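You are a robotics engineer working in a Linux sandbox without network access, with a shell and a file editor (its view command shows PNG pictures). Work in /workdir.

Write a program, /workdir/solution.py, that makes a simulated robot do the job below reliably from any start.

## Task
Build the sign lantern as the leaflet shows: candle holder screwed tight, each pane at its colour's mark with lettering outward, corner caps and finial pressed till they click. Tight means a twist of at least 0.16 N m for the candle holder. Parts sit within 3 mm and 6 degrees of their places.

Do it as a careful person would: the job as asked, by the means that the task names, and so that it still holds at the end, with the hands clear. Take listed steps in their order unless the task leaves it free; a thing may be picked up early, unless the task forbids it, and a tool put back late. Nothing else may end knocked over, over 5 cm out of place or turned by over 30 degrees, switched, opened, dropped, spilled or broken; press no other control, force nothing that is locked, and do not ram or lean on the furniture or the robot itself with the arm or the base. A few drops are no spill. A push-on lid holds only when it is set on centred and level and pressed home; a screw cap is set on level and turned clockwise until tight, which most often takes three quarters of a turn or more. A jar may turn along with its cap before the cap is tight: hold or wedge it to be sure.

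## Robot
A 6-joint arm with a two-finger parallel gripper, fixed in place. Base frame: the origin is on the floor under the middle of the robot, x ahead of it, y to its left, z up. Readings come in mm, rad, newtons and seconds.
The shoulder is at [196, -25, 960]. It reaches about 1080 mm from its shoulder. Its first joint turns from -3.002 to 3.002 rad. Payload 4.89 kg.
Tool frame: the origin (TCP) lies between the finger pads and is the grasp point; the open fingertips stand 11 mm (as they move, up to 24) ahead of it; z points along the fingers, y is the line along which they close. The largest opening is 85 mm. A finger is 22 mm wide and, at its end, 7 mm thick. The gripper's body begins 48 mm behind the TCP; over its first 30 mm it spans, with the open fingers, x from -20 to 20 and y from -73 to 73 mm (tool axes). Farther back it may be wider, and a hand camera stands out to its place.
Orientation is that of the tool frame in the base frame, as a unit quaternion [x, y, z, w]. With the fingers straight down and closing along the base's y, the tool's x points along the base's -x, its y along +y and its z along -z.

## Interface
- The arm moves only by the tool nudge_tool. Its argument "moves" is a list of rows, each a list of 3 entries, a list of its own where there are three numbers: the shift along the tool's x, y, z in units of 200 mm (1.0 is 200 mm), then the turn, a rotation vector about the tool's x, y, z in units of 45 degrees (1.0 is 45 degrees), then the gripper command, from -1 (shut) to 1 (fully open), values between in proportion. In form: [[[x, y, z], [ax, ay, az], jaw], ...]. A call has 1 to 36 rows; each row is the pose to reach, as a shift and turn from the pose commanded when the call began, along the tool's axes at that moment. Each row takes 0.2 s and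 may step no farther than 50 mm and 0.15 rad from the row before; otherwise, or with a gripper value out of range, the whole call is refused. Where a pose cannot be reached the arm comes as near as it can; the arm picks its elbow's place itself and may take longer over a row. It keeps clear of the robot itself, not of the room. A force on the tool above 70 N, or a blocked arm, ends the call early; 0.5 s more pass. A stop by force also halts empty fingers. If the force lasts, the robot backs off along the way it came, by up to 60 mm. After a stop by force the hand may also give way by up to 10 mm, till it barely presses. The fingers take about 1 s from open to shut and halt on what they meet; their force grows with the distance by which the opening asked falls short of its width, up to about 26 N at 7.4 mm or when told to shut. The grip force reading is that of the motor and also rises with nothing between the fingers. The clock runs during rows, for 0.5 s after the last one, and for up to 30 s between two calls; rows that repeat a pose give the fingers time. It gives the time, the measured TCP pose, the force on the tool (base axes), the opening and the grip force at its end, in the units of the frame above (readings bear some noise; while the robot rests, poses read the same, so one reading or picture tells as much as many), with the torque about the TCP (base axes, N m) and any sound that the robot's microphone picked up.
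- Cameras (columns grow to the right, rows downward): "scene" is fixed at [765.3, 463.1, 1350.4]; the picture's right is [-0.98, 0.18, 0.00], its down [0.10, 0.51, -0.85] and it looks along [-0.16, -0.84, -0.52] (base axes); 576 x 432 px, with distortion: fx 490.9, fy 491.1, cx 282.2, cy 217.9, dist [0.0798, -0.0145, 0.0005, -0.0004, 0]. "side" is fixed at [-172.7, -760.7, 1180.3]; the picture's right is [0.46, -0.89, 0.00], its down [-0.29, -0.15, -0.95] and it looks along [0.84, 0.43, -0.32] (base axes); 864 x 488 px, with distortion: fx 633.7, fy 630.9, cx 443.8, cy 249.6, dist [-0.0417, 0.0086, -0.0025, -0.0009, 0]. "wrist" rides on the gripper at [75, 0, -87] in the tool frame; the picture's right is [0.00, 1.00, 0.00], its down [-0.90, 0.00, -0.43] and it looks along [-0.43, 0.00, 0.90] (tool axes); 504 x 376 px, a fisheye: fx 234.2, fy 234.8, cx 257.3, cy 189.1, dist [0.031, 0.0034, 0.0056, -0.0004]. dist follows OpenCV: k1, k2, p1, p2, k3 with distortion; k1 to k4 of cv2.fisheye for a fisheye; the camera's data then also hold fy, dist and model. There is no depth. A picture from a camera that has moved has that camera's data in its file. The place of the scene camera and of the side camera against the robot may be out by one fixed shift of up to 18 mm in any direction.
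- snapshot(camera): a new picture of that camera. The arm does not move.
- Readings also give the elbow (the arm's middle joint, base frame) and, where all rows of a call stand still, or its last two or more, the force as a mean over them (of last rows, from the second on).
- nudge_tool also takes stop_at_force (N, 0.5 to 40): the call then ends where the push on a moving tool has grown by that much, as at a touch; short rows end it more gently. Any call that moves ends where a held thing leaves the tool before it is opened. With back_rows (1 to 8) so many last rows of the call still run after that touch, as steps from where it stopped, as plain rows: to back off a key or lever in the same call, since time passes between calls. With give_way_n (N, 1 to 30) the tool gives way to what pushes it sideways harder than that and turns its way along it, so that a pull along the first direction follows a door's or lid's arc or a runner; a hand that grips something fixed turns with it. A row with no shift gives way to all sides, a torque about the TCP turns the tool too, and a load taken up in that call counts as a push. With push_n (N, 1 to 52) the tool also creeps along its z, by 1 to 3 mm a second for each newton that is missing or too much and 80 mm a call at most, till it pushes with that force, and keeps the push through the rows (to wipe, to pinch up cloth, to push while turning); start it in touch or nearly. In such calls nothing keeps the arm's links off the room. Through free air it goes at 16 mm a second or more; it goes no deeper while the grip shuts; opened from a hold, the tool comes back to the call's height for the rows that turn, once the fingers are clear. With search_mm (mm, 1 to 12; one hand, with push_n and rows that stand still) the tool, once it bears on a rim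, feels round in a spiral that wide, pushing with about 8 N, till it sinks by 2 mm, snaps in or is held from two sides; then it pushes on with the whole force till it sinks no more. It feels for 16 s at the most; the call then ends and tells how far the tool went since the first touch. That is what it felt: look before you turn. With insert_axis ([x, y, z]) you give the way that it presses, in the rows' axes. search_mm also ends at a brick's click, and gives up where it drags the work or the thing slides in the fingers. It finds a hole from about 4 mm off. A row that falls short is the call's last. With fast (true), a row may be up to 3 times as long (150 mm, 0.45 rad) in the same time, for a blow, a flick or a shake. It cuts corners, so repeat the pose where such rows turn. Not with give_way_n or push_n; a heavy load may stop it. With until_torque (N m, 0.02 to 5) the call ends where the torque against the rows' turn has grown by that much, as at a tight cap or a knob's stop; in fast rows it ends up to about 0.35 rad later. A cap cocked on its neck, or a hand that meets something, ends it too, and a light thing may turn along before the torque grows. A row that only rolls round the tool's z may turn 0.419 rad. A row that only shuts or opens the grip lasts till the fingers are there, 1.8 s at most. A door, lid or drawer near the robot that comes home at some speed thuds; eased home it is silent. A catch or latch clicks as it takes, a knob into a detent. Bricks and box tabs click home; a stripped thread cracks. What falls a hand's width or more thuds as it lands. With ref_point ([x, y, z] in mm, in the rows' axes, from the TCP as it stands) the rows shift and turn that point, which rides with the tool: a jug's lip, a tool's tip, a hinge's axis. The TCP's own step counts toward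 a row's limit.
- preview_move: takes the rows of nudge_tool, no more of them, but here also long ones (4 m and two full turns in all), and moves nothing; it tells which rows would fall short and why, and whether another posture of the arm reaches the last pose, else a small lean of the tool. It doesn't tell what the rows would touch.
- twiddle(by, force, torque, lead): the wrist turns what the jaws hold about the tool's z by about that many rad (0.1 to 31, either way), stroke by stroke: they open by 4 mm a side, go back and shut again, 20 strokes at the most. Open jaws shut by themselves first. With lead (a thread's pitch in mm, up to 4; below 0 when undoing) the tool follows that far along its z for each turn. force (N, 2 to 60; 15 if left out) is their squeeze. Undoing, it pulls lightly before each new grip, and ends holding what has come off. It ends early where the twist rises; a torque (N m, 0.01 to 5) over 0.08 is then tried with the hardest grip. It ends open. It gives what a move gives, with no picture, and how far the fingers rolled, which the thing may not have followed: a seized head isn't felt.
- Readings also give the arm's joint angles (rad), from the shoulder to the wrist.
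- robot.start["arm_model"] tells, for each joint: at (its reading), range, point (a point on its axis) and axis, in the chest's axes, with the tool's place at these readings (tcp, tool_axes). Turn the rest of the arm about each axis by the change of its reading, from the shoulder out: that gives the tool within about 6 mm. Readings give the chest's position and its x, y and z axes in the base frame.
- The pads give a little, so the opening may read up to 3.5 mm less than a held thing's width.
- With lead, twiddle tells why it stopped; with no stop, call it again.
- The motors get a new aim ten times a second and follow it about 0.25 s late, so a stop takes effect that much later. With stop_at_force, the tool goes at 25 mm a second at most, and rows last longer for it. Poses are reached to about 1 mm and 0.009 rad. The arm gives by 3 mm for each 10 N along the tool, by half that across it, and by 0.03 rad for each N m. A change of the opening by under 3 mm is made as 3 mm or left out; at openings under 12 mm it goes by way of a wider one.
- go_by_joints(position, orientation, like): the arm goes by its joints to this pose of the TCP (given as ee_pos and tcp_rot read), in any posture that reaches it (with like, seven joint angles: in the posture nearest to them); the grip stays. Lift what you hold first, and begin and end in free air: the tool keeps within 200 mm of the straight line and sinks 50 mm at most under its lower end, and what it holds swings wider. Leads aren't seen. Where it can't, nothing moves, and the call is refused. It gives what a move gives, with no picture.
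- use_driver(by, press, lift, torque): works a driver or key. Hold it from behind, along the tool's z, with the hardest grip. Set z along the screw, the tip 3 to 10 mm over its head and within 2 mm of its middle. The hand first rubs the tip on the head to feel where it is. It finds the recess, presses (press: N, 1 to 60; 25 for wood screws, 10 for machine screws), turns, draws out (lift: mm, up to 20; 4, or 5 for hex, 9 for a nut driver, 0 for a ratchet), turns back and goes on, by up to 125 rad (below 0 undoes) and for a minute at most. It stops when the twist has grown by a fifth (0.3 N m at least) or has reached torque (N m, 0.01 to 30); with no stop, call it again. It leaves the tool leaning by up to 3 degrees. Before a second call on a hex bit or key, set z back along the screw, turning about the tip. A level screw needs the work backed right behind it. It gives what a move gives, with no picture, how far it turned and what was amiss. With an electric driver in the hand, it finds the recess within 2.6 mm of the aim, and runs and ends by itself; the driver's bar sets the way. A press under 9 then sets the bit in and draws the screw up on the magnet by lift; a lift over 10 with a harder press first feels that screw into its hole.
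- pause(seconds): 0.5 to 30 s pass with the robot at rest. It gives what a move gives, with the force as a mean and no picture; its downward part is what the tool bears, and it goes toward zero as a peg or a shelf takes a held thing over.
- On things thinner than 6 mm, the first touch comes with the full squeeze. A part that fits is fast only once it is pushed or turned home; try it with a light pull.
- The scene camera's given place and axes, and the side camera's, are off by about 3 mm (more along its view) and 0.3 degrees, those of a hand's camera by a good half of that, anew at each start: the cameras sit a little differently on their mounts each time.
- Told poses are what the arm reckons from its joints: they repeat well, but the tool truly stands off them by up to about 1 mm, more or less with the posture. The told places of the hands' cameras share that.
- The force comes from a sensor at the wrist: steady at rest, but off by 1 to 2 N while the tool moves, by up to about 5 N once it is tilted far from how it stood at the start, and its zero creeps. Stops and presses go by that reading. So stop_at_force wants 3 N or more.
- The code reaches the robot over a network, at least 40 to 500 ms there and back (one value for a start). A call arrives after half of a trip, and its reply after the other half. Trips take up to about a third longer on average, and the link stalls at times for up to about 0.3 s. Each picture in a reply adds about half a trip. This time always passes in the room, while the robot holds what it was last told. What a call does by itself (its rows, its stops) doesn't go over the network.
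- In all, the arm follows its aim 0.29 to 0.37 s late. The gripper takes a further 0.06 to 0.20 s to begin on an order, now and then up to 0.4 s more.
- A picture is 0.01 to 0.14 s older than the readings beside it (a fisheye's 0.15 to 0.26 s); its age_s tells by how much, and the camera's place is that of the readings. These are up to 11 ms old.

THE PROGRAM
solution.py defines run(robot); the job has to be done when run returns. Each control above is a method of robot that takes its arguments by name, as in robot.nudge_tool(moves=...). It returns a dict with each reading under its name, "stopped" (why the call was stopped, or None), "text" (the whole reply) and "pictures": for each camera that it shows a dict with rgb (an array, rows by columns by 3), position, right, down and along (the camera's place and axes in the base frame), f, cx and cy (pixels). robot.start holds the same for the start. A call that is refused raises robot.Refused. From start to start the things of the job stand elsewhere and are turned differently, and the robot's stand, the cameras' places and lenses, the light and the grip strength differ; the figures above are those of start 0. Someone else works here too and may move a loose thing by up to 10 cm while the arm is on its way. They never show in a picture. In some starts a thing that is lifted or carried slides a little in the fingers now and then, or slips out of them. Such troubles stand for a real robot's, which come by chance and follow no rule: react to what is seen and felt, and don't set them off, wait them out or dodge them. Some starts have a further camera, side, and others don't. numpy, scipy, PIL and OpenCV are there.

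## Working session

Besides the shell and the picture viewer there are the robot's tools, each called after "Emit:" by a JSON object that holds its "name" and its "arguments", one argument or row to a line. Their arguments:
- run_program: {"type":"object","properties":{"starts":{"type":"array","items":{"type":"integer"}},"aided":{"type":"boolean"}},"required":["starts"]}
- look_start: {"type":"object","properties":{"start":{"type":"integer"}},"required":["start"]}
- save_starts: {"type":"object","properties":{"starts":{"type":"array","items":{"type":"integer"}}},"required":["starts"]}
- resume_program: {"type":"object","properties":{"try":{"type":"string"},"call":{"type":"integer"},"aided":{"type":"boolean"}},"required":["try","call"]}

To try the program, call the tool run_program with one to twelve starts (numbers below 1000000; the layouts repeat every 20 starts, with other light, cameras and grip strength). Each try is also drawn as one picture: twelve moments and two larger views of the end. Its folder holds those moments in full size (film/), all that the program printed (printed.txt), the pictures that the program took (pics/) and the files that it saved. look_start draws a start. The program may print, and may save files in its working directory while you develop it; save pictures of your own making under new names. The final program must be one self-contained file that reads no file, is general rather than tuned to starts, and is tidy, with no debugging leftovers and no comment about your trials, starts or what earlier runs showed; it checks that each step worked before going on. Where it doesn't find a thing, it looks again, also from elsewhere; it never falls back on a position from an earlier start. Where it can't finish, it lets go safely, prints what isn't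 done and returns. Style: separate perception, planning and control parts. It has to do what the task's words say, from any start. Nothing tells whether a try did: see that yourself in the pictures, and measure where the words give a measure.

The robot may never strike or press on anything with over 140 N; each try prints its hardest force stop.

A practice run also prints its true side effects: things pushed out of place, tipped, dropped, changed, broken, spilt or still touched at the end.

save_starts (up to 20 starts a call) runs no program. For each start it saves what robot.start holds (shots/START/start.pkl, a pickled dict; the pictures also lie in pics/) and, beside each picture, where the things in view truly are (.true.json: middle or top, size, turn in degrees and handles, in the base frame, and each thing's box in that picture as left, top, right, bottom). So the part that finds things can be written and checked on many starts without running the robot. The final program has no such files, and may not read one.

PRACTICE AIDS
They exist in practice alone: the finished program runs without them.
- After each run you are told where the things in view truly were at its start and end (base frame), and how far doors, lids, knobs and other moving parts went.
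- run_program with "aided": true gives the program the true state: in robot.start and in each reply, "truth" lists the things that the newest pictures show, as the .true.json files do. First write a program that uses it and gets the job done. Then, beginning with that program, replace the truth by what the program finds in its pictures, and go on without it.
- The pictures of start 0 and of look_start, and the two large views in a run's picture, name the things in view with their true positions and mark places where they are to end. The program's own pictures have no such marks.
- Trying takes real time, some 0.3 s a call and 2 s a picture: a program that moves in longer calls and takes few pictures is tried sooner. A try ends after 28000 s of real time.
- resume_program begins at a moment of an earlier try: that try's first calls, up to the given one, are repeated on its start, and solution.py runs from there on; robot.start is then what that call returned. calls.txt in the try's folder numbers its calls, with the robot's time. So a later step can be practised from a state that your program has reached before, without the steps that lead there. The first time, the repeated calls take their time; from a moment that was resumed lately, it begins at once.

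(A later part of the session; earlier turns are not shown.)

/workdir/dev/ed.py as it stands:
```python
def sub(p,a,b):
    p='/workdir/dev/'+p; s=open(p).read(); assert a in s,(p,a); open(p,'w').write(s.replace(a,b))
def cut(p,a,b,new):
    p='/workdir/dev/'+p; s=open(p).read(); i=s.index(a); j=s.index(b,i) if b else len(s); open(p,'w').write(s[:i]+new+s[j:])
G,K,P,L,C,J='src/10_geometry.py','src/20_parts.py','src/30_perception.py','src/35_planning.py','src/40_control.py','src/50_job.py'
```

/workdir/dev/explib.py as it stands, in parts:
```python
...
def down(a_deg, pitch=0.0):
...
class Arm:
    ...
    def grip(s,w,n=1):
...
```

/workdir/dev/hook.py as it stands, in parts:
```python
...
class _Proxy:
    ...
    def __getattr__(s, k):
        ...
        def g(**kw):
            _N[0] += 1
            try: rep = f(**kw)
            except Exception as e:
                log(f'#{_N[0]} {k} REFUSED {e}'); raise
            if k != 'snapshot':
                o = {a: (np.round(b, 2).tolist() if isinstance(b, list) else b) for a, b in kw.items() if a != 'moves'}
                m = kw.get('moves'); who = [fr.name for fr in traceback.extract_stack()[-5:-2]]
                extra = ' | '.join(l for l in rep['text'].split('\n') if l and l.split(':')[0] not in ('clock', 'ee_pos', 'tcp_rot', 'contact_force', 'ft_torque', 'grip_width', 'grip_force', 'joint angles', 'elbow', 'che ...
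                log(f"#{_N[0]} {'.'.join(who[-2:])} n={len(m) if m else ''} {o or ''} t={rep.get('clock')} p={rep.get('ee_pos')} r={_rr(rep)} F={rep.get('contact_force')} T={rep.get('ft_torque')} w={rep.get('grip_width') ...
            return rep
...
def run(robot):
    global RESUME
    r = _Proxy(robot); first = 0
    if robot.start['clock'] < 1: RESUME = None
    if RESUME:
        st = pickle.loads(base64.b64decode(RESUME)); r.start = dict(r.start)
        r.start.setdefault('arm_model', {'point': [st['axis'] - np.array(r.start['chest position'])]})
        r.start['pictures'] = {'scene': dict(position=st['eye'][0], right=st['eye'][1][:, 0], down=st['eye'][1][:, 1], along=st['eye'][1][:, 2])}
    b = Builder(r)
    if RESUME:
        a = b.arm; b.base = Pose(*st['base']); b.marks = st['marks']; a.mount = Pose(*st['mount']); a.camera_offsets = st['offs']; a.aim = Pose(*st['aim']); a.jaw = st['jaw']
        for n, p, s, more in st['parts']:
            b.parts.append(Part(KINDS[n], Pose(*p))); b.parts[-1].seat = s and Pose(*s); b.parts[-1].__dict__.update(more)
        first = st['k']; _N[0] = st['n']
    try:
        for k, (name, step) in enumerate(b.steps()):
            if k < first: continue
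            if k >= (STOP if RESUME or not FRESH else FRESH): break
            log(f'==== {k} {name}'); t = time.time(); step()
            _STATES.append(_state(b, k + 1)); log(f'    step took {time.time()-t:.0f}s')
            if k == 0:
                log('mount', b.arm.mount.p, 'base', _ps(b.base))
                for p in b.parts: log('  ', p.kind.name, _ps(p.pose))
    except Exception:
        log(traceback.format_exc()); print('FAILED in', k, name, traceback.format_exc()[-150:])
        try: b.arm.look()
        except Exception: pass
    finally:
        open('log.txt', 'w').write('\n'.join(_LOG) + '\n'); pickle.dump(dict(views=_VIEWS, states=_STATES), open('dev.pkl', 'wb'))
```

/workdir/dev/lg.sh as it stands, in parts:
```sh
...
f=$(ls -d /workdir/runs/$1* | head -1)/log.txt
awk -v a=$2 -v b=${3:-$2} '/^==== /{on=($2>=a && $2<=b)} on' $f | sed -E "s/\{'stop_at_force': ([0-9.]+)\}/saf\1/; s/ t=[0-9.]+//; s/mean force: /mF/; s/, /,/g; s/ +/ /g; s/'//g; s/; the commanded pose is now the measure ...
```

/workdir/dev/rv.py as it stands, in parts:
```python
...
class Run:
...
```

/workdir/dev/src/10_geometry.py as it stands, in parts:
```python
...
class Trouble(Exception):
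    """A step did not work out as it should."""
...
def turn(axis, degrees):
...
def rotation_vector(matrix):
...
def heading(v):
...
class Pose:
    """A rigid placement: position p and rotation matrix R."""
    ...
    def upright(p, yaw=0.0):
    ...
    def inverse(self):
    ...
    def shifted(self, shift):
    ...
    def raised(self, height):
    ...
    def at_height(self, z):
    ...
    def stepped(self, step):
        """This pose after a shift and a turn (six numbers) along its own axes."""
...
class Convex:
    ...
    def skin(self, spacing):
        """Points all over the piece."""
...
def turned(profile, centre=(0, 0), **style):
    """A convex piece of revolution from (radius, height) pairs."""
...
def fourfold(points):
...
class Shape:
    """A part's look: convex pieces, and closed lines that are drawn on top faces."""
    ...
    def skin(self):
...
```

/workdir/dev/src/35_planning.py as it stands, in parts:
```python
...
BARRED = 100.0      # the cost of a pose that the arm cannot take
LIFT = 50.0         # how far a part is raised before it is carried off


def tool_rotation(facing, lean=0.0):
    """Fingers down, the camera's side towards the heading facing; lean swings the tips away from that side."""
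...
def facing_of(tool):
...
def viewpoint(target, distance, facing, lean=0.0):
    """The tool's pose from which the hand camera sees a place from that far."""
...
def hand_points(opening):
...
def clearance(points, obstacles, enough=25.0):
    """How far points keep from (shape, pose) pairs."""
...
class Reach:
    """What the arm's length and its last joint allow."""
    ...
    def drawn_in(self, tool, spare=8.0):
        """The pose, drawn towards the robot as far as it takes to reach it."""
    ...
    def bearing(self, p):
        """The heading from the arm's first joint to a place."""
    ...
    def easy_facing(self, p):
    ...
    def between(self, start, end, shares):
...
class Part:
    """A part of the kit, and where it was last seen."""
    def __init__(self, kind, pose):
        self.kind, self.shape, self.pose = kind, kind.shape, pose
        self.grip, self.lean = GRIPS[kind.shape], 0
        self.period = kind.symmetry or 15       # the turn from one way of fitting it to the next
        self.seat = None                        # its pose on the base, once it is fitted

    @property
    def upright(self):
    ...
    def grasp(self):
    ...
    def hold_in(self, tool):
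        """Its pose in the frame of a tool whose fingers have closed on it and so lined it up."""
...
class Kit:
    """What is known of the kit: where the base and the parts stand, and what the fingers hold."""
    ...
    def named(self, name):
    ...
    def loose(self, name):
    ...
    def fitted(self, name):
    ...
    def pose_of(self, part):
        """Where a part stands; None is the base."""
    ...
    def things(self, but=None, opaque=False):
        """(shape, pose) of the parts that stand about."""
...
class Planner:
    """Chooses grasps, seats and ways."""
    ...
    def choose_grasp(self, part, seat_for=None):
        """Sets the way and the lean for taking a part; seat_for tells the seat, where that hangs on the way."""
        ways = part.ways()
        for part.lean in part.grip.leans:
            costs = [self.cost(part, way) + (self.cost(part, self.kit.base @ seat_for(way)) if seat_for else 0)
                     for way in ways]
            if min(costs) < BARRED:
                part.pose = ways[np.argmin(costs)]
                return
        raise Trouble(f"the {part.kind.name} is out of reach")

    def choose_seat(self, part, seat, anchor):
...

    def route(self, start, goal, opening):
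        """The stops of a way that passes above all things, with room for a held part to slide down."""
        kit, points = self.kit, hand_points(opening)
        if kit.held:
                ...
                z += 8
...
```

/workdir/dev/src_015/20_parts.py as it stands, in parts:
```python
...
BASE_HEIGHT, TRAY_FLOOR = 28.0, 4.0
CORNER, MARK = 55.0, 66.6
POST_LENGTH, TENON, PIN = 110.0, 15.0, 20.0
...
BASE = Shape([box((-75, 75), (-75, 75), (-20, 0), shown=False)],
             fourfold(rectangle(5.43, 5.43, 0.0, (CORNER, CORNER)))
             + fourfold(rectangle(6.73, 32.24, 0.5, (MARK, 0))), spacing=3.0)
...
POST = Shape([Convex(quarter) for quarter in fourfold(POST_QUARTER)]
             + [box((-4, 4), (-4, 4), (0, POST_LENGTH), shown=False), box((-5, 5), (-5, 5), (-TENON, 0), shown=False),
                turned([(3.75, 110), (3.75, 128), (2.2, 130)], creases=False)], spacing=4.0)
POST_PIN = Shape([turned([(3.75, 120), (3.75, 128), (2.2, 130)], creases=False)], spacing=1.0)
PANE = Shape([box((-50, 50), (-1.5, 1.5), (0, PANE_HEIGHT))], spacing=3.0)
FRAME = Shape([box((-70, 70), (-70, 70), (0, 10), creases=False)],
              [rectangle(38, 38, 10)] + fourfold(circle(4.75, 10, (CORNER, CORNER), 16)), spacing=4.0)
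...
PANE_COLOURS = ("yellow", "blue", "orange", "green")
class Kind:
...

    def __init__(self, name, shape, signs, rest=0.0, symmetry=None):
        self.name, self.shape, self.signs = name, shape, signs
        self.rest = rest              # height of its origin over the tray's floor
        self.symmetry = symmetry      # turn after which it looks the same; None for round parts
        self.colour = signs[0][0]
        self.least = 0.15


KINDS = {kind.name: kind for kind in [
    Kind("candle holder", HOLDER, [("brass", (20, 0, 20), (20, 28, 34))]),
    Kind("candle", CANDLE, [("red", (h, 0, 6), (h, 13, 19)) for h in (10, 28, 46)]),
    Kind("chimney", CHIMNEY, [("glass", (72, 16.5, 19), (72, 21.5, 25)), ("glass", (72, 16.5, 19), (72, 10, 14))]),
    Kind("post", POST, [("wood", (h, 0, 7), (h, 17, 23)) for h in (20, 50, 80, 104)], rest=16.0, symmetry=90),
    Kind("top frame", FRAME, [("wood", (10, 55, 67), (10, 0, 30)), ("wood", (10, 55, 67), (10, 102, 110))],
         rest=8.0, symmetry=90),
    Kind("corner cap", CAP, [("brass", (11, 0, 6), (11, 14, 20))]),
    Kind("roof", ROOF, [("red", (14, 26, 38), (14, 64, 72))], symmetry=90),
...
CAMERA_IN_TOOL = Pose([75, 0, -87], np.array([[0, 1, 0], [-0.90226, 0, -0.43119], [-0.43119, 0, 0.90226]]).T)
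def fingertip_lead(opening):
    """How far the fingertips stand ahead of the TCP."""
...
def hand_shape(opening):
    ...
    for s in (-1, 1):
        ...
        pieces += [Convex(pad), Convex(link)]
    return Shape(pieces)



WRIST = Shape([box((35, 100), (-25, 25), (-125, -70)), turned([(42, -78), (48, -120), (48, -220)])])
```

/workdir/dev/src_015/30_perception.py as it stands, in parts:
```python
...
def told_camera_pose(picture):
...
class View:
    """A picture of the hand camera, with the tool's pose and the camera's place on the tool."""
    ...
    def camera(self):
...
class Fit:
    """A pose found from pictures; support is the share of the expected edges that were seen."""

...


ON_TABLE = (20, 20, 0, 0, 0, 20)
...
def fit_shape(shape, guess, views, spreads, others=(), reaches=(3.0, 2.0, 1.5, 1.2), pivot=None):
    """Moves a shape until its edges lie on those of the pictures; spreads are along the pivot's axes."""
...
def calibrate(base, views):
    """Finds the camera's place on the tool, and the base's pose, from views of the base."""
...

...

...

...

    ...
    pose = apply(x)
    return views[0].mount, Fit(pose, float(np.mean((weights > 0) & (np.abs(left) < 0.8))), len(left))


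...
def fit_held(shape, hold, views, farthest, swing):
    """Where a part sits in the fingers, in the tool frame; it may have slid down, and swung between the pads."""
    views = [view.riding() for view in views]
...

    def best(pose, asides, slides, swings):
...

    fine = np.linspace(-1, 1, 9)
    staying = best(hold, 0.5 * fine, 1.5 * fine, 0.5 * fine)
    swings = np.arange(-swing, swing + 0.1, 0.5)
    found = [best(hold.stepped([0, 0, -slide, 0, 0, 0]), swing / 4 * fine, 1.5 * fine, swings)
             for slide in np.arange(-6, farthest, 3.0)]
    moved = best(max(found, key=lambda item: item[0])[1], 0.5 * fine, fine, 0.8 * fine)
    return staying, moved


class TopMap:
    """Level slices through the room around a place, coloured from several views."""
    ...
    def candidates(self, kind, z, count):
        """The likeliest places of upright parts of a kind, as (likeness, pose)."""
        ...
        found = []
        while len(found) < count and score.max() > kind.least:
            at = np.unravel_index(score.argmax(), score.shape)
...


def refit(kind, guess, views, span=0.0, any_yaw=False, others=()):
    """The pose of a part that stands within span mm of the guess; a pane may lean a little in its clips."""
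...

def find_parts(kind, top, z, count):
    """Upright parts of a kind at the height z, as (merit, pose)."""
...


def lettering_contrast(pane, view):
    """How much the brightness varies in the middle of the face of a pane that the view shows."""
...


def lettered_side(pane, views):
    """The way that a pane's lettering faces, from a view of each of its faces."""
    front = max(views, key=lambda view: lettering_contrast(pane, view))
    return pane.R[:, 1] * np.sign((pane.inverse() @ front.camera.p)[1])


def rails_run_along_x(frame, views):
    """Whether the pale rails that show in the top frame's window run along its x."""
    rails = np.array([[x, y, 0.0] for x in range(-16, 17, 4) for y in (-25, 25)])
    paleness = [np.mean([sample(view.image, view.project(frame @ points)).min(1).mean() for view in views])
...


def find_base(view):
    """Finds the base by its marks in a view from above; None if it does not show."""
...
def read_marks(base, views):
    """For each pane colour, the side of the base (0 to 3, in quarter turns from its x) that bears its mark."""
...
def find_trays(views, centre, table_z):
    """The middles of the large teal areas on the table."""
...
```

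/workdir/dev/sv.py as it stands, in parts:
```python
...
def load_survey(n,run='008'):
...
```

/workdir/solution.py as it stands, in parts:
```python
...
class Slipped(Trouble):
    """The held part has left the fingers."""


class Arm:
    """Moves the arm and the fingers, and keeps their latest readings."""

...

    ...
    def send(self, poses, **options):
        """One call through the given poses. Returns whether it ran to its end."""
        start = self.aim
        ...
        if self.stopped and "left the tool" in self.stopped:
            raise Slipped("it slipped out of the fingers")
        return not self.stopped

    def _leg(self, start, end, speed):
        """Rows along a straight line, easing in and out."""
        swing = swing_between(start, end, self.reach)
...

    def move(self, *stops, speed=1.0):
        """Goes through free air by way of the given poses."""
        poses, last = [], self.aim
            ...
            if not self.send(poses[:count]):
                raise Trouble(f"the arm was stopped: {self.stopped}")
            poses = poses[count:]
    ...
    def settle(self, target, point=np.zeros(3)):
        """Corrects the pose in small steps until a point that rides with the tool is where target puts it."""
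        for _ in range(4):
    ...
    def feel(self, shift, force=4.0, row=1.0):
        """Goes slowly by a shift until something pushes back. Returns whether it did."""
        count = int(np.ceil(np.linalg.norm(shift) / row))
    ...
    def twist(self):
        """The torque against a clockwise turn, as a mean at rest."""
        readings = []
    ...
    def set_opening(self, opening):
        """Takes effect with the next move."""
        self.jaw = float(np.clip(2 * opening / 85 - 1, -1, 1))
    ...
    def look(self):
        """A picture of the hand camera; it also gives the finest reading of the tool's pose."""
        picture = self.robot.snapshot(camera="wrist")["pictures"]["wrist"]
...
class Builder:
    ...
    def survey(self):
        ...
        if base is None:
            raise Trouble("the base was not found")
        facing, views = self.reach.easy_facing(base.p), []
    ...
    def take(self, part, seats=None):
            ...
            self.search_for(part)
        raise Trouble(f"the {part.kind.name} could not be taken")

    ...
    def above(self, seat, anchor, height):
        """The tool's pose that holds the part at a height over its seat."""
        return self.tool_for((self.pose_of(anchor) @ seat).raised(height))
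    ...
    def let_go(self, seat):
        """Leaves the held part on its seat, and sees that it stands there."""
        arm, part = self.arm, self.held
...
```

```bash
cd /workdir && cat > dev/src/40_control.py <<'E'


# ======================================================================================
# Control
# ======================================================================================


class Slipped(Trouble):
    """The held part has left the fingers."""


class Arm:
    """Moves the arm and the fingers, and keeps their latest readings."""

    ROW_SHIFT, ROW_TURN, CALL_ROWS = 42.0, 7.8, 36
    GIVE = np.array([0.3, 0.3, 0.45])       # mm for each newton

    def __init__(self, robot):
        self.robot = robot
        self.reach = Reach(np.array(robot.start["arm_model"]["point"][0]) + robot.start["chest position"])
        self.mount, self.camera_offsets = CAMERA_IN_TOOL, []
        self.jaw = 1.0
        self.least_opening = -1.0       # fingers that close farther than this have lost what they held
        self.clicked = False
        self._read(robot.start)
        self.aim = self.tool

    def _read(self, reply):
        self.tool = Pose(reply["ee_pos"], Rotation.from_quat(reply["tcp_rot"]).as_matrix())
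        self.force, self.torque = np.array(reply["contact_force"]), np.array(reply["ft_torque"])
        self.opening, self.stopped, self.text = reply["grip_width"], reply["stopped"], reply["text"]
        self.clicked |= any(line.startswith("heard") and ("snap" in line or "click" in line)
                            for line in self.text.splitlines())

    def send(self, poses, **options):
        """One call through the given poses. Returns whether it ran to its end."""
        start = self.aim
        steps = [start.inverse() @ pose for pose in poses]
        rows = [[(step.p / 200).tolist(), (rotation_vector(step.R) / 45).tolist(), self.jaw] for step in steps]
        try:
            self._read(self.robot.nudge_tool(moves=rows, **options))
        except self.robot.Refused as refusal:
            raise Trouble(f"a move was refused: {refusal}") from refusal
        if "out of reach" in self.text:
            self.aim, self.stopped = self.tool, "out of reach"
        elif "the measured one" in self.text:
            self.aim = self.tool
        elif self.stopped or "push_n" in options:
            turned_too = not np.allclose(start.R, poses[-1].R, atol=1e-6)
            self.aim = Pose(self.tool.p, self.tool.R if turned_too else start.R)
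        else:
            self.aim = poses[-1]
        if self.opening < self.least_opening:
            self.least_opening = -1.0
            raise Slipped("it slipped out of the fingers")
        return not self.stopped

    def _leg(self, start, end):
        """Rows along a straight line, easing in and out."""
        swing = self.reach.swing(start, end)
        angle = abs(swing) + np.linalg.norm(rotation_vector(start.R.T @ turn(Z, -swing) @ end.R))
        count = int(np.ceil(max(np.linalg.norm(end.p - start.p) / self.ROW_SHIFT, angle / self.ROW_TURN))) + 3
        ramp = np.minimum(1.0, np.minimum(np.arange(1, count + 1), np.arange(count, 0, -1)) / 4)
        return self.reach.between(start, end, np.cumsum(ramp) / ramp.sum())

    def move(self, *stops):
        """Goes through free air by way of the given poses."""
        poses, last = [], self.aim
        for stop in stops:
            if np.linalg.norm(stop.p - last.p) > 0.05 or not np.allclose(stop.R, last.R, atol=1e-3):
                poses += self._leg(last, stop)
                last = stop
        poses.append(last)
        while poses:
            count = 1
            while (count < min(len(poses), self.CALL_ROWS)
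                   and np.linalg.norm(rotation_vector(self.aim.R.T @ poses[count].R)) < 165):
                count += 1
            if not self.send(poses[:count]):
                raise Trouble(f"the arm was stopped: {self.stopped}")
            poses = poses[count:]
        if np.linalg.norm(self.tool.p - self.aim.p) > 1.5:
            self.aim = Pose(self.tool.p, self.aim.R)

    def settle(self, target, point=(0, 0, 0)):
        """Corrects the pose in small steps until a point that rides with the tool is where target puts it."""
        for step in range(5):
            twist = rotation_vector(target.R @ self.tool.R.T)
            twist = twist * (np.abs(twist) > 0.4) * (step < 2)
            error = target @ point - Pose(self.tool.p, turn(twist, 1.0) @ self.tool.R) @ point
            error = error * (np.abs(error) > [0.58, 0.58, 1.5])
            if not twist.any() and not error.any():
                return
            self.move(Pose(self.aim.p + error, turn(twist, 1.0) @ self.aim.R))

    def feel(self, shift, force=4.0, row=1.0):
        """Goes slowly by a shift until something pushes back. Returns whether it did."""
        count = int(np.ceil(np.linalg.norm(shift) / row))
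        poses = [self.aim.shifted(shift * (k + 1) / count) for k in range(count)]
        for k in range(0, count, self.CALL_ROWS):
            if not self.send(poses[k:k + self.CALL_ROWS], stop_at_force=force):
                return True
        return False

    def press(self, force, **options):
        """Pushes straight down with a force, and eases off again."""
        idle = self.force
        self.send([self.aim] * 4, push_n=force, insert_axis=(self.aim.R.T @ -Z).tolist(), **options)
        self.send([self.aim.shifted(self.GIVE * (self.force - idle))] * 2)
        self.aim = Pose(self.tool.p, self.aim.R)

    def roll(self, degrees, torque):
        """Turns clockwise about the fingers' line until the twist grows by torque. Returns whether it did."""
        count = int(np.ceil(degrees / 9))
        return not self.send([self.aim.stepped([0, 0, 0, 0, 0, degrees * (k + 1) / count]) for k in range(count)],
                             until_torque=torque)

    def twist(self):
        """The torque against a clockwise turn, as a mean at rest."""
        readings = []
        for _ in range(3):
            self.send([self.aim])
            readings.append(self.torque[2])
        return float(np.mean(readings))

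    def set_opening(self, opening):
        """Takes effect with the next move."""
        self.jaw = float(np.clip(2 * opening / 85 - 1, -1, 1))

    def work_fingers(self, opening):
        self.set_opening(opening)
        self.send([self.aim] * 3)

    def look(self):
        """A picture of the hand camera; it also gives the finest reading of the tool's pose."""
        picture = self.robot.snapshot(camera="wrist")["pictures"]["wrist"]
        tool = told_camera_pose(picture) @ CAMERA_IN_TOOL.inverse()
        if len(self.camera_offsets) < 12:
            self.camera_offsets.append(tool.p - self.tool.p)
        self.tool = tool.shifted(-np.mean(self.camera_offsets, 0))
        return View(picture, self.tool, self.mount, self.opening)


class Worker:
    """Moves the arm among the things of the kit."""

    def __init__(self, arm, kit):
        self.arm, self.kit, self.reach = arm, kit, arm.reach
        self.planner = Planner(kit, arm.reach)

    def travel(self, goal):
        self.arm.move(*self.planner.route(self.arm.aim, goal, self.arm.opening))


class Scout(Worker):
    """Takes the hand camera to where things can be seen, and keeps the record of the kit true."""

    def look_at(self, place, distance, swing=0.0, lean=0.0):
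        pose = viewpoint(place, distance, self.reach.easy_facing(place) + swing, lean)
        self.travel(self.planner.lifted_clear(pose, self.arm.opening))
        return self.arm.look()

    def scan(self, place, distance, half_size, attempt=0):
        """A map of what stands around a place, from three sides; each attempt is from elsewhere."""
        shift = (0, 35, -35)[attempt % 3]
        views = [self.look_at(place, distance, swing + shift, lean) for swing, lean in ((-55, 22), (0, 3), (55, 22))]
        return TopMap(views, place, half_size, cell=2.0)

    def find_lantern(self, bearing):
        """Finds the base from high up, and learns from it how the camera sits on the hand."""
        arm, kit = self.arm, self.kit
        arm.move(arm.aim.at_height(LOOKOUT))
        for aside, out in (0, 600), (0, 480), (-25, 620), (25, 620), (-50, 600), (50, 600), (0, 720):
            way = turn(Z, bearing + aside)[:, 0]
            arm.move(Pose(self.reach.axis + out * way + LOOKOUT * Z, tool_rotation(bearing + aside + 180)))
            base = find_base(arm.look())
            if base is None:
                continue
            facing, views = self.reach.easy_facing(base.p), []
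            for swing, lean, distance in (-80, 0, 190), (0, -22, 215), (0, 25, 200), (80, 0, 190), (0, 0, 170):
                arm.move(viewpoint(base.p, distance, facing + swing, lean))
                views.append(arm.look())
            mount, fit = calibrate(base, views)
            arm.move(arm.aim.at_height(1000))
            if fit.support > 0.5:
                arm.mount, kit.base, kit.marks = mount, fit.pose, read_marks(fit.pose, views)
                return
        raise Trouble("the base was not found")

    def find_kit(self):
        """Finds the trays, and all parts on them."""
        kit = self.kit
        for attempt, swing in enumerate((0, 60, -60)):
            kit.trays = find_trays([self.look_at(kit.base.p, 430, swing)], kit.base.p, kit.floor)
            tops = [self.scan(tray, 340, 250, attempt) for tray in kit.trays]
            for kind in KINDS.values():
                known = [part.pose for part in kit.named(kind.name)]
                kit.parts += [Part(kind, pose) for pose in find_parts(kind, tops, kit.floor, kind.count - len(known), known)]
            missing = [kind.name for kind in KINDS.values() if len(kit.named(kind.name)) < kind.count]
            if not missing:
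                self.line_up_posts([view for top in tops for view in top.views])
                return
        raise Trouble(f"not found: {', '.join(missing)}")

    def line_up_posts(self, views):
        """The posts stand square to their rack, and the row tells best how they are turned."""
        posts = self.kit.loose("post")
        views = [view for view in views if np.linalg.norm(view.camera.p - posts[0].pose.p) < 520]
        for _ in range(2):
            places = np.array([post.pose.p for post in posts])
            row = heading(np.linalg.svd(places - places.mean(0))[2][0])
            for post in posts:
                post.pose = Pose.upright(post.pose.p, row)
                self.sight(post, views, 6.0)

    def sight(self, part, views, span=0.0):
        """Measures a loose part anew. Returns whether it is there."""
        fit = refit(part.kind, part.pose, views, span, others=self.kit.things(but=part, opaque=True))
        if fit.support > 0.4:
            part.pose = Pose(fit.pose.p, part.pose.R) if part.shape is POST else fit.pose
        return fit.support > 0.4

    def search_for(self, part, attempt):
        """Looks for a part around the place where it was last seen, and then on the trays."""
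        kit = self.kit
        known = [kit.pose_of(other) for other in kit.named(part.kind.name) if other is not part]
        for place, distance, half_size in [(part.pose.p, 300, 170)] + [(tray, 340, 300) for tray in kit.trays]:
            top = self.scan(place, distance, half_size, attempt)
            for pose in find_parts(part.kind, [top], kit.floor, 1, known):
                part.pose = on_tray_or_table(part.kind, pose, top.views)
                return
        raise Trouble(f"the {part.kind.name} was not found standing anywhere")

    def check_lantern(self, view):
        """Measures anew where the lantern stands. Returns whether it is about where it was."""
        kit = self.kit
        top = next(iter(kit.fitted("top frame")), None)
        others = kit.things(but=top, opaque=True) + [(kit.held.shape, view.tool @ kit.hold)]
        fit = fit_shape(FRAME if top else BASE, kit.pose_of(top), [view], ON_TABLE, others)
        if fit.count > 50 and fit.support > 0.5:
            kit.base = fit.pose @ top.seat.inverse() if top else fit.pose
        return fit.count <= 50 or fit.support > 0.5

    def search_for_lantern(self):
        """Finds the base again by its marks."""
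        kit = self.kit
        for distance, swing in (300, 0), (340, 70), (340, -70):
            view = self.look_at(kit.base.p, distance, swing)
            base = find_base(view)
            if base:
                base = fit_shape(BASE, base.at_height(kit.base.p[2]), [view], ON_TABLE).pose
                kit.base = base @ Pose(R=turn(Z, 90 * (read_marks(base, [view])["blue"] - kit.marks["blue"])))
                return

    def check_anchor(self, anchor, view):
        """Measures anew a fitted part on which the held one is to go; the lantern's top has some play."""
        kit = self.kit
        others = kit.things(but=anchor, opaque=True) + [(kit.held.shape, view.tool @ kit.hold)]
        shape, yaw = (POST_PIN, 0) if anchor.shape is POST else (anchor.shape, 3)
        fit = fit_shape(shape, kit.pose_of(anchor), [view], (1.5, 1.5, 0, 0, 0, yaw), others)
        if fit.count > 12 and fit.support > 0.5:
            anchor.seat = kit.base.inverse() @ fit.pose

    def confirm(self, part):
        """Sees that a part stands on its seat, if need be from other sides."""
        kit, pose = self.kit, self.kit.pose_of(part)
        spreads = (2, 2, 2, 0, 0, 3 * bool(part.kind.symmetry))
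        for swing in None, 0, 70, -70:
            view = self.arm.look() if swing is None else self.look_at(pose.p, 280, swing, 15)
            fit = fit_shape(part.shape, pose, [view], spreads, kit.things(but=part, opaque=True))
            if fit.support > 0.45 and np.linalg.norm((fit.pose.p - pose.p)[:2]) < 4:
                return
        raise Trouble(f"the {part.kind.name} does not stand on its seat")


class Seat:
    """Where a part goes, in the frame of the base or of a fitted part, and how far it reaches in or over."""

    def __init__(self, pose, depth, anchor=None):
        self.pose, self.depth, self.anchor = pose, depth, anchor


class Fitter(Worker):
    """Takes parts, brings them onto their seats and lets go of them."""

    def __init__(self, arm, kit, scout):
        super().__init__(arm, kit)
        self.scout = scout
        self.first_hold = None      # the held part's pose in the tool frame when it was taken

    # ---- Taking ----

    def take(self, part, seat_for=None):
        for attempt in range(5):
            if self.try_to_take(part, seat_for):
                self.arm.move(self.arm.aim.raised(LIFT))
                return
            self.scout.search_for(part, attempt)
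        raise Trouble(f"the {part.kind.name} could not be taken")

    def look_over(self, part):
        """Pictures of a part from above it: one, or one from each side of a pane."""
        views = []
        for side in (-65, 65) if part.shape is PANE else (0,):
            self.travel(self.reach.drawn_in(part.grasp.stepped([0, side, -80, 0, 0, 0])))
            views.append(self.arm.look())
        return views

    def try_to_take(self, part, seat_for):
        arm, kit = self.arm, self.kit
        arm.set_opening(part.grip.opening)
        self.planner.choose_grasp(part)
        views = self.look_over(part)
        if not self.scout.sight(part, views, 4.0):
            return False
        if part.shape is PANE:
            part.front = lettered_side(part.pose, views)
            self.planner.choose_grasp(part, seat_for)
        hover = self.reach.drawn_in(part.grasp.stepped([0, 0, -80, 0, 0, 0]))
        if part.shape is PANE:
            self.travel(hover)
        arm.move(hover, part.grasp.stepped([0, 0, -55, 0, 0, 0]))
        if not arm.feel(part.grasp.p - arm.aim.p, force=8.0, row=5.0):
            views.append(arm.look())
            if refit(part.kind, part.pose, views[-1:]).support > 0.35 and self.scout.sight(part, views):
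                arm.settle(part.grasp)
                arm.work_fingers(0)
                if abs(arm.opening - part.grip.width) < 2.5:
                    kit.held, kit.hold = part, part.hold_in(arm.look().tool)
                    self.first_hold, arm.least_opening = kit.hold, 0.4 * part.grip.width
                    return True
                arm.work_fingers(part.grip.opening)
        arm.move(arm.aim.stepped([0, 0, -20, 0, 0, 0]), hover)
        return False

    # ---- Fitting ----

    def above(self, seat, height):
        """The tool's pose that holds the part at a height over its seat."""
        return (self.kit.pose_of(seat.anchor) @ seat.pose).raised(height) @ self.kit.hold.inverse()

    def gap(self, seat):
        return self.arm.tool.p[2] - self.above(seat, 0).p[2]

    def measure(self, seat, views, doubt):
        """Finds how the part sits in the fingers, and where its seat is. Returns whether the lantern is there."""
        kit, part = self.kit, self.kit.held
        swing = 14 if part.lean else 4 * (doubt and part.shape is not PANE)
        hold, gain = fit_held(part.shape, self.first_hold, views, 42, swing)
        moved = np.linalg.norm(hold.p - self.first_hold.p) > 2 and gain > (0.1 if doubt else 0.25)
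        kit.hold = hold if moved else self.first_hold
        if not self.scout.check_lantern(views[-1]):
            return False
        if seat.anchor and seat.anchor.shape is not FRAME:
            self.scout.check_anchor(seat.anchor, views[-1])
        return True

    def line_up(self, seat, attempt):
        """Brings the held part to just over the mouth of its seat, and looks on the way. Returns whether it is there."""
        arm, high, low = self.arm, seat.depth + 42, seat.depth + 9
        aside = turn(Z, facing_of(self.above(seat, 0)) + 45 + 90 * attempt) @ (26 * X)
        self.travel(self.above(seat, high).shifted(aside))
        views = [arm.look()]
        if self.measure(seat, views, attempt > 0):
            arm.move(self.above(seat, high))
            bumped = arm.feel(Z * (low - high), row=4.0)
            if bumped:
                arm.move(arm.aim.raised(8))
            views.append(arm.look())
            if self.measure(seat, views, attempt > 0 or bumped):
                target = self.above(seat, max(low, min(self.gap(seat), high)))
                arm.move(arm.aim.at_height(target.p[2]))
                arm.settle(target, self.kit.hold.p)
                return True
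        self.scout.search_for_lantern()
        return False

    def lower(self, seat):
        """Lowers the held part until it bears, and helps it over a rim."""
        arm = self.arm
        arm.feel(-Z * (self.gap(seat) + 5), row=max(1.0, self.gap(seat) / 35))
        if self.gap(seat) > 3:
            arm.press(10)
        if self.gap(seat) > 3:
            arm.press(12, search_mm=3)

    def slide_in(self, seat):
        """Lowers the held pane between two pins and down two grooves; where it is stopped, it tries beside."""
        arm = self.arm
        for level, way in (POST_LENGTH + 8, X), (POST_LENGTH - 12, Y):
            middle = arm.aim
            for aside in 0, 1.2, -1.2, 2.4, -2.4:
                arm.move(middle.shifted(self.kit.base.R @ seat.pose.R @ way * aside))
                if not arm.feel(Z * (level - self.gap(seat)), force=3.0, row=1.3):
                    break
                arm.move(arm.aim.at_height(middle.p[2]))
            else:
                return
        arm.feel(-Z * (self.gap(seat) + 5), force=6.0, row=3.2)

    def insert(self, seat):
        """Brings the held part onto its seat; the touch has to come at the height that the pictures tell."""
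        arm, part = self.arm, self.kit.held
        for attempt in range(6):
            if self.line_up(seat, attempt):
                (self.slide_in if part.shape is PANE else self.lower)(seat)
                if -3 < self.gap(seat) < (3 if attempt < 2 else np.clip(seat.depth - 5, 3, 30)):
                    return
                arm.move(arm.aim.raised(seat.depth + 42 - self.gap(seat)))
        raise Trouble(f"the {part.kind.name} does not go into its place")

    def let_go(self):
        arm, kit = self.arm, self.kit
        arm.least_opening = -1.0
        arm.work_fingers(kit.held.grip.width + 14)
        kit.held = None
        arm.move(arm.aim.stepped([0, 0, -55, 0, 0, 0]))

    def leave_on(self, seat):
        """Leaves the held part on its seat, and sees that it stands there."""
        part = self.kit.held
        part.seat = seat.anchor.seat @ seat.pose if seat.anchor else seat.pose
        self.let_go()
        self.scout.confirm(part)

    def press_from_above(self, part):
        """Presses with shut fingers on the top of a fitted part until it clicks."""
        arm = self.arm
        top = self.kit.pose_of(part).p + Z * (part.shape.skin[:, 2].max() + fingertip_lead(0))
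        arm.work_fingers(0)
        self.travel(Pose(top + 10 * Z, tool_rotation(self.reach.easy_facing(top))))
        arm.feel(-15 * Z)
        for force in 24, 32, 40:
            if not arm.clicked:
                arm.press(force)
        arm.move(arm.aim.raised(30))

    def put_back(self):
        """Sets the held part down where it was taken."""
        arm, part = self.arm, self.kit.held
        home = part.upright @ self.kit.hold.inverse()
        self.travel(home.raised(LIFT))
        arm.feel(-Z * (LIFT + 5), row=2.0)
        if arm.tool.p[2] - home.p[2] > 4:
            arm.press(10, search_mm=4)
        self.let_go()
E
cat > dev/src/50_job.py <<'E'


# ======================================================================================
# The job
# ======================================================================================


class Builder:
    """Builds the lantern in the order of the leaflet."""

    TIGHT = 0.26        # N m, well over the least twist that counts as tight
    STROKE = 240        # degrees of one turn of the wrist

    def __init__(self, robot):
        self.arm, self.kit = Arm(robot), Kit()
        self.scout = Scout(self.arm, self.kit)
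        self.fitter = Fitter(self.arm, self.kit, self.scout)
        self.scene_camera = told_camera_pose(robot.start["pictures"]["scene"])

    def steps(self):
        """(what is to be done, how) for each step."""
        step = functools.partial
        return [("finding the kit", self.survey), ("candle holder", self.fit_holder),
                ("candle", step(self.put_on, "candle", Seat(Pose(17.5 * Z), 12))),
                ("chimney", step(self.put_on, "chimney", Seat(Pose(17.5 * Z), 53))),
                *[(f"post {k + 1}", self.fit_post) for k in range(4)],
                *[(f"{colour} pane", step(self.fit_pane, colour)) for colour in PANE_COLOURS],
                ("top frame", step(self.put_on, "top frame", Seat(Pose(POST_LENGTH * Z), PIN))),
                *[(f"corner cap {k + 1}", step(self.fit_cap, k)) for k in range(4)],
                ("roof", self.fit_roof), ("finial", self.fit_finial)]

    def do(self, step):
        """Does a step; a part that slips out of the fingers is looked for, and the step begun anew."""
        arm, kit = self.arm, self.kit
        for attempt in range(3):
            try:
                return step()
            except Slipped:
                part, kit.held = kit.held, None
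                part.pose = Pose.upright((arm.tool @ kit.hold).at_height(kit.floor + part.kind.rest).p, part.pose.yaw)
                arm.move(arm.reach.drawn_in(arm.aim.raised(LIFT)))
                self.scout.search_for(part, attempt)
        raise Trouble("the part keeps slipping out of the fingers")

    def withdraw(self):
        """Sets down what the fingers hold, and takes the hand away."""
        arm = self.arm
        try:
            if self.kit.held:
                arm.move(arm.reach.drawn_in(arm.aim.raised(LIFT)))
                self.fitter.put_back()
            arm.move(arm.reach.drawn_in(arm.aim.at_height(max(arm.aim.p[2], LOOKOUT))))
        except Trouble as trouble:
            print(f"The hand could not be taken away: {trouble}.")

    def survey(self):
        eye = self.scene_camera
        workplace = eye.p + eye.R[:, 2] * (WORK_HEIGHT - eye.p[2]) / eye.R[2, 2]
        self.scout.find_lantern(self.arm.reach.bearing(workplace))
        self.scout.find_kit()

    def fit_holder(self):
        arm, kit, fitter = self.arm, self.kit, self.fitter
        fitter.take(kit.loose("candle holder")[0])
        wound_back = arm.reach.easy_facing(kit.base.p) + self.STROKE / 2 + 10 - kit.base.yaw
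        fitter.insert(Seat(Pose.upright(6.4 * Z, wound_back), 8))
        self.screw_down()
        home = Seat(Pose(3.5 * Z), 0)
        if fitter.gap(home) > 2.5:
            raise Trouble("the candle holder jammed before it was down")
        fitter.leave_on(home)

    def screw_down(self):
        """Turns the holder clockwise, stroke by stroke, until it is tight."""
        arm = self.arm
        start, slack = arm.aim, arm.twist()
        for _ in range(10):
            arm.move(arm.aim.raised(-3.5))
            if arm.roll(self.STROKE, torque=0.14):
                for _ in range(12):
                    arm.send([arm.aim.stepped([0, 0, 0, 0, 0, 3])])
                    if arm.twist() - slack > self.TIGHT:
                        return
            else:
                arm.move(arm.aim.raised(2.8))
            arm.work_fingers(self.kit.held.grip.opening)
            arm.move(Pose(arm.aim.p, start.R))
            arm.work_fingers(0)
        raise Trouble("the candle holder does not get tight")

    def put_on(self, name, seat, click=False):
        arm, fitter = self.arm, self.fitter
        part = self.kit.loose(name)[0]
        fitter.take(part)
        seat = Seat(fitter.planner.choose_seat(part, seat.pose, seat.anchor), seat.depth, seat.anchor)
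        arm.clicked = False
        fitter.insert(seat)
        for force in 16, 23, 30:
            if click and not arm.clicked:
                arm.press(force)
        fitter.leave_on(seat)
        if click and not arm.clicked:
            fitter.press_from_above(part)
            if not arm.clicked:
                raise Trouble(f"the {name} did not click")

    def fit_post(self):
        """Fills the free corner that lies farthest from the robot."""
        kit = self.kit
        free = [corner for corner in fourfold(np.array([CORNER, CORNER, 0]))
                if all(np.linalg.norm(corner - post.seat.p) > 20 for post in kit.fitted("post"))]
        corner = max(free, key=lambda corner: np.linalg.norm(kit.base @ corner - self.arm.reach.axis))
        self.put_on("post", Seat(Pose(corner), TENON))

    def fit_pane(self, colour):
        part = self.kit.loose(f"{colour} pane")[0]

        def seat_for(way):
            outward = np.sign(part.front @ way.R[:, 1])
            return Pose(R=turn(Z, 90 * self.kit.marks[colour])) @ Pose.upright(CORNER * X, -90 * outward)

        self.fitter.take(part, seat_for)
        seat = Seat(seat_for(part.pose), POST_LENGTH + PIN)
        self.fitter.insert(seat)
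        self.fitter.leave_on(seat)

    def fit_cap(self, number):
        self.put_on("corner cap", Seat(Pose(120.7 * Z), 10, self.kit.fitted("post")[number]), click=True)

    def fit_roof(self):
        self.put_on("roof", Seat(Pose(3.6 * Z), 7, self.kit.fitted("top frame")[0]))

    def fit_finial(self):
        self.put_on("finial", Seat(Pose(52.6 * Z), 10, self.kit.fitted("roof")[0]), click=True)


def run(robot):
    builder = Builder(robot)
    steps = builder.steps()
    for done, (name, step) in enumerate(steps):
        try:
            builder.do(step)
        except Trouble as trouble:
            print(f"Stopped at {name}: {trouble}. Not done: {', '.join(name for name, _ in steps[done:])}.")
            break
    else:
        print("The lantern is built.")
    builder.withdraw()
E
python - <<'E'
import sys; sys.path.insert(0,'/workdir/dev')
from ed import *
sub(L,'''LIFT = 50.0         # how far a part is raised before it is carried off
''','''LIFT = 50.0         # how far a part is raised before it is carried off
WORK_HEIGHT = 800.0     # about the height of a work table
LOOKOUT = 1090.0    # a height of the hand that is clear of all that stands on one
''')
sub(L,'''        self.seat = None                        # its pose on the base, once it is fitted
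''','''        self.seat = None                        # its pose on the base, once it is fitted
        self.front = None                       # which way a pane's lettering faces
''')
cut(L,'''    def route(self, start, goal, opening):''',None,'''    def riding_points(self, opening):
        """Points on the hand and on what it holds, with room for that to slide down."""
        kit = self.kit
        held = [kit.hold @ (kit.held.shape.skin - slide * Z) for slide in (0, 28) if kit.held]
        return np.vstack([hand_points(opening), *held])

    def lifted_clear(self, tool, opening):
        """The pose, raised until the hand keeps clear of all things, and within reach."""
        points, obstacles = self.riding_points(opening), self.kit.obstacles()
        while clearance(self.reach.drawn_in(tool) @ points, obstacles) < 10:
            tool = tool.raised(8)
        return self.reach.drawn_in(tool)

    def route(self, start, goal, opening):
        """The stops of a way that passes above all things."""
        points, obstacles = self.riding_points(opening), self.kit.obstacles()
        angle = np.linalg.norm(rotation_vector(start.R.T @ goal.R))
        count = int(np.linalg.norm(goal.p - start.p) / 30 + angle / 15) + 2
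        z = max(start.p[2], goal.p[2])
        for pose in self.reach.between(start, goal, np.linspace(0, 1, count + 1)[1:-1]):
            while clearance(pose.at_height(z) @ points, obstacles) < 10:
                z += 8
        return self.reach.drawn_in(start.at_height(z)), self.reach.drawn_in(goal.at_height(z)), goal
''')
sub(K,'''    def __init__(self, name, shape, signs, rest=0.0, symmetry=None):
        self.name, self.shape, self.signs = name, shape, signs
''','''    def __init__(self, name, shape, signs, count=1, rest=0.0, symmetry=None):
        self.name, self.shape, self.signs, self.count = name, shape, signs, count
''')
sub(K,'''        self.colour = signs[0][0]
        self.least = 0.15
''','')
sub(K,'''for h in (20, 50, 80, 104)], rest=16.0, symmetry=90),''','''for h in (20, 50, 80, 104)],
         count=4, rest=16.0, symmetry=90),''')
sub(K,'''(11, 14, 20))]),''','''(11, 14, 20))], count=4),''')
sub(K,'''    return Shape(pieces)



WRIST''','''    return Shape(pieces)


WRIST''')
sub(P,'score.max() > kind.least','score.max() > 0.15')
cut(P,'def find_parts(','def lettering_contrast','''def find_parts(kind, tops, floor, count, known):
    """The poses of up to count upright parts of a kind, other than the known ones."""
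    found = []
    for top in tops if count else ():
        for likeness, guess in top.candidates(kind, floor + kind.rest, count + len(known) + 1):
            fit = refit(kind, guess, top.views, span=8.0, any_yaw=kind.shape is not POST)
            if kind.shape is FRAME and rails_run_along_x(fit.pose, top.views):
                fit.pose = fit.pose @ Pose(R=turn(Z, 90))
            found.append((likeness * fit.support, fit.pose))
    poses = []
    for merit, pose in sorted(found, key=lambda item: -item[0]):
        if merit > LEAST_MERIT and all(np.linalg.norm((pose.p - other.p)[:2]) > 12 for other in known + poses):
            poses.append(pose)
    return poses[:count]


LEAST_MERIT = 0.08


def on_tray_or_table(kind, pose, views):
    """The pose of a part that was found at the trays' height, but may stand beside them."""
    free = fit_shape(kind.shape, pose, views, (20, 20, 10, 0, 0, 20 * bool(kind.symmetry)))
    if pose.p[2] - free.pose.p[2] < 0.6 * TRAY_FLOOR:
        return pose
    return refit(kind, free.pose.at_height(pose.p[2] - TRAY_FLOOR), views).pose


''')
cut(P,'def lettered_side(','def rails_run','''def lettered_side(pane, views):
    """The way that a pane's lettering faces, from views of one or both of its faces."""
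    sides = {np.sign(off): lettering_contrast(pane, view) for view in views
             for off in [(pane.inverse() @ view.camera.p)[1]] if abs(off) > 35}
    unseen = 0.06       # between the contrast of a plain face and that of a lettered one
    return pane.R[:, 1] * (1 if sides.get(1, unseen) > sides.get(-1, unseen) else -1)


''')
sub(P,'''    """Where a part sits in the fingers, in the tool frame; it may have slid down, and swung between the pads."""''',
'''    """Where a part sits in the tool frame if it has slid down and swung between the pads.

    Also gives by how much the pictures speak for that pose rather than for hold.
    """''')
sub(P,'''    staying = best(hold, 0.5 * fine, 1.5 * fine, 0.5 * fine)
''','''    staying, _ = best(hold, 0.5 * fine, 1.5 * fine, 0.5 * fine)
''')
sub(P,'''    moved = best(max(found, key=lambda item: item[0])[1], 0.5 * fine, fine, 0.8 * fine)
    return staying, moved
''','''    play = fine if swing else [0]
    moved, pose = best(max(found, key=lambda item: item[0])[1], np.multiply(0.5, play), fine, np.multiply(0.8, play))
    return pose, moved - staying
''')
sub(P,'swing / 4 * fine, 1.5 * fine, swings)','np.unique(swing / 4 * fine), 1.5 * fine, swings)')
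sub(P,'''    return views[0].mount, Fit(pose, float(np.mean((weights > 0) & (np.abs(left) < 0.8))), len(left))''',
'''    seen = np.split((weights > 0) & (np.abs(left) < 0.8), np.cumsum([len(trace.points) for trace in traces])[:-1])
    return views[0].mount, Fit(pose, min(share.mean() for share in seen), len(left))''')
E
cat > dev/t3.py <<'E'
import sys; sys.path.insert(0,'/workdir/dev')
from rv import *
import sv
def merits(tops,floor,truth=None):
    out=[]
    for kind in KINDS.values():
        f=[]
        for top in tops:
            for lk,g in top.candidates(kind,floor+kind.rest,kind.count+1):
                fit=refit(kind,g,top.views,span=8.0,any_yaw=kind.shape is not POST); f.append((lk*fit.support,lk,fit.support))
        f.sort(reverse=True); t=f[kind.count-1]; n=f[kind.count] if len(f)>kind.count else (0,0,0)
        out.append(f'{kind.name[-8:].replace(" ","")}:{t[1]:.2f}*{t[2]:.2f}|{n[1]:.2f}*{n[2]:.2f}')
    print('  ',' '.join(out))
for d in sys.argv[1:]:
    if d.isdigit():
        s=sv.load_survey(int(d)); base=s['base']; cal=s['cal']; trays=s['trays']; tv=[s['tray0'],s['tray1']]
    else:
        r=Run(d); base=Pose(*r.states[0]['base']); cal=[r[k] for k in range(1,6)]; trays=find_trays([r[6]],base.p,base.p[2]-24); tv=[[r[7+3*i+j] for j in range(3)] for i in range(2)]
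    m,fit=calibrate(base,cal); print(d,'cal support',round(fit.support,2))
    merits([TopMap(v,t,250,cell=2.0) for v,t in zip(tv,trays)],base.p[2]-24)
E
time python dev/t3.py 015_start20 015_start22 015_start23 015_start24 015_start25 015_start26 21 90 112 133
```

```text
015_start20 cal support 0.97
   eholder:0.85*0.89|0.59*0.52 candle:0.86*0.83|0.47*0.44 chimney:0.58*0.82|0.44*0.52 post:0.54*0.46|0.49*0.28 opframe:0.99*0.95|0.44*0.44 rnercap:0.99*0.66|0.90*0.56 roof:0.95*0.93|0.56*0.39 finial:0.97*0.77|0.40*0.50 lowpane:0.96*0.80|0.73*0.51 luepane:0.84*0.84|0.66*0.56 ngepane:0.89*0.73|0.69*0.51 eenpane:0.88*0.79|0.68*0.47
015_start22 cal support 0.99
   eholder:0.88*0.54|0.48*0.36 candle:0.87*0.80|0.31*0.20 chimney:0.45*0.68|0.44*0.52 post:0.54*0.41|0.33*0.26 opframe:0.97*0.89|0.50*0.39 rnercap:0.99*0.56|0.87*0.48 roof:0.95*0.86|0.55*0.25 finial:0.98*0.66|0.40*0.41 lowpane:0.93*0.72|0.72*0.44 luepane:0.83*0.76|0.64*0.49 ngepane:0.82*0.64|0.61*0.42 eenpane:0.86*0.77|0.65*0.46
015_start23 cal support 0.95
   eholder:0.90*0.87|0.49*0.48 candle:0.84*0.92|0.40*0.21 chimney:0.56*0.82|0.35*0.46 post:0.51*0.50|0.43*0.29 opframe:0.99*0.96|0.44*0.45 rnercap:0.99*0.70|0.90*0.62 roof:0.96*0.93|0.48*0.33 finial:0.98*0.83|0.43*0.46 lowpane:0.94*0.84|0.72*0.53 luepane:0.84*0.87|0.66*0.51 ngepane:0.91*0.76|0.69*0.53 eenpane:0.88*0.83|0.68*0.56
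015_start24 cal support 0.96
   eholder:0.98*0.76|0.51*0.40 candle:0.87*0.77|0.33*0.34 chimney:0.55*0.74|0.30*0.37 post:0.61*0.44|0.27*0.38 opframe:0.96*0.90|0.43*0.44 rnercap:0.99*0.58|0.90*0.48 roof:0.96*0.89|0.54*0.38 finial:0.93*0.80|0.31*0.40 lowpane:0.94*0.70|0.72*0.50 luepane:0.74*0.80|0.59*0.51 ngepane:0.82*0.67|0.62*0.38 eenpane:0.82*0.75|0.64*0.49
015_start25 cal support 0.98
   eholder:0.88*0.80|0.53*0.42 candle:0.86*0.81|0.34*0.22 chimney:0.52*0.77|0.22*0.40 post:0.57*0.48|0.45*0.30 opframe:0.98*0.91|0.47*0.47 rnercap:0.99*0.58|0.91*0.56 roof:0.96*0.91|0.54*0.29 finial:0.97*0.71|0.42*0.47 lowpane:0.96*0.76|0.74*0.48 luepane:0.81*0.79|0.64*0.44 ngepane:0.85*0.69|0.65*0.51 eenpane:0.89*0.80|0.69*0.49
015_start26 cal support 0.99
   eholder:0.91*0.84|0.52*0.49 candle:0.86*0.80|0.30*0.19 chimney:0.59*0.88|0.25*0.49 post:0.50*0.47|0.26*0.37 opframe:0.99*0.94|0.41*0.42 rnercap:0.99*0.72|0.86*0.51 roof:0.96*0.87|0.59*0.46 finial:0.99*0.79|0.42*0.47 lowpane:0.95*0.79|0.73*0.48 luepane:0.84*0.80|0.64*0.45 ngepane:0.88*0.70|0.68*0.50 eenpane:0.86*0.77|0.67*0.52
21 cal support 0.98
   eholder:0.98*0.87|0.46*0.50 candle:0.86*0.83|0.33*0.25 chimney:0.63*0.83|0.23*0.34 post:0.55*0.44|0.23*0.40 opframe:0.97*0.96|0.47*0.42 rnercap:0.99*0.78|0.83*0.60 roof:0.96*0.89|0.53*0.40 finial:0.98*0.76|0.31*0.47 lowpane:0.93*0.82|0.71*0.56 luepane:0.78*0.91|0.61*0.60 ngepane:0.86*0.69|0.67*0.50 eenpane:0.86*0.78|0.67*0.49
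90 cal support 0.98
   eholder:0.86*0.87|0.39*0.48 candle:0.85*0.89|0.34*0.20 chimney:0.61*0.86|0.44*0.56 post:0.51*0.51|0.35*0.34 opframe:0.99*0.96|0.43*0.46 rnercap:0.99*0.74|0.88*0.61 roof:0.96*0.91|0.50*0.46 finial:0.97*0.77|0.44*0.46 lowpane:0.95*0.85|0.73*0.57 luepane:0.88*0.89|0.69*0.53 ngepane:0.89*0.75|0.70*0.53 eenpane:0.85*0.83|0.65*0.57
112 cal support 0.95
   eholder:0.97*0.48|0.47*0.26 candle:0.86*0.74|0.34*0.16 chimney:0.40*0.59|0.24*0.47 post:0.61*0.41|0.23*0.34 opframe:0.99*0.83|0.55*0.20 rnercap:0.99*0.45|0.80*0.43 roof:0.92*0.90|0.54*0.36 finial:0.98*0.54|0.44*0.26 lowpane:0.96*0.62|0.74*0.39 luepane:0.74*0.72|0.64*0.39 ngepane:0.85*0.58|0.65*0.34 eenpane:0.88*0.71|0.69*0.38
133 cal support 0.98
   eholder:0.98*0.89|0.75*0.38 candle:0.87*0.83|0.33*0.37 chimney:0.58*0.86|0.27*0.29 post:0.58*0.46|0.35*0.32 opframe:0.99*0.97|0.41*0.43 rnercap:0.99*0.81|0.86*0.58 roof:0.96*0.90|0.49*0.42 finial:0.99*0.79|0.37*0.55 lowpane:0.95*0.85|0.73*0.53 luepane:0.77*0.90|0.62*0.51 ngepane:0.89*0.72|0.69*0.50 eenpane:0.87*0.77|0.67*0.47
real	1m13.455s
user	1m57.348s
sys	0m1.342s
```

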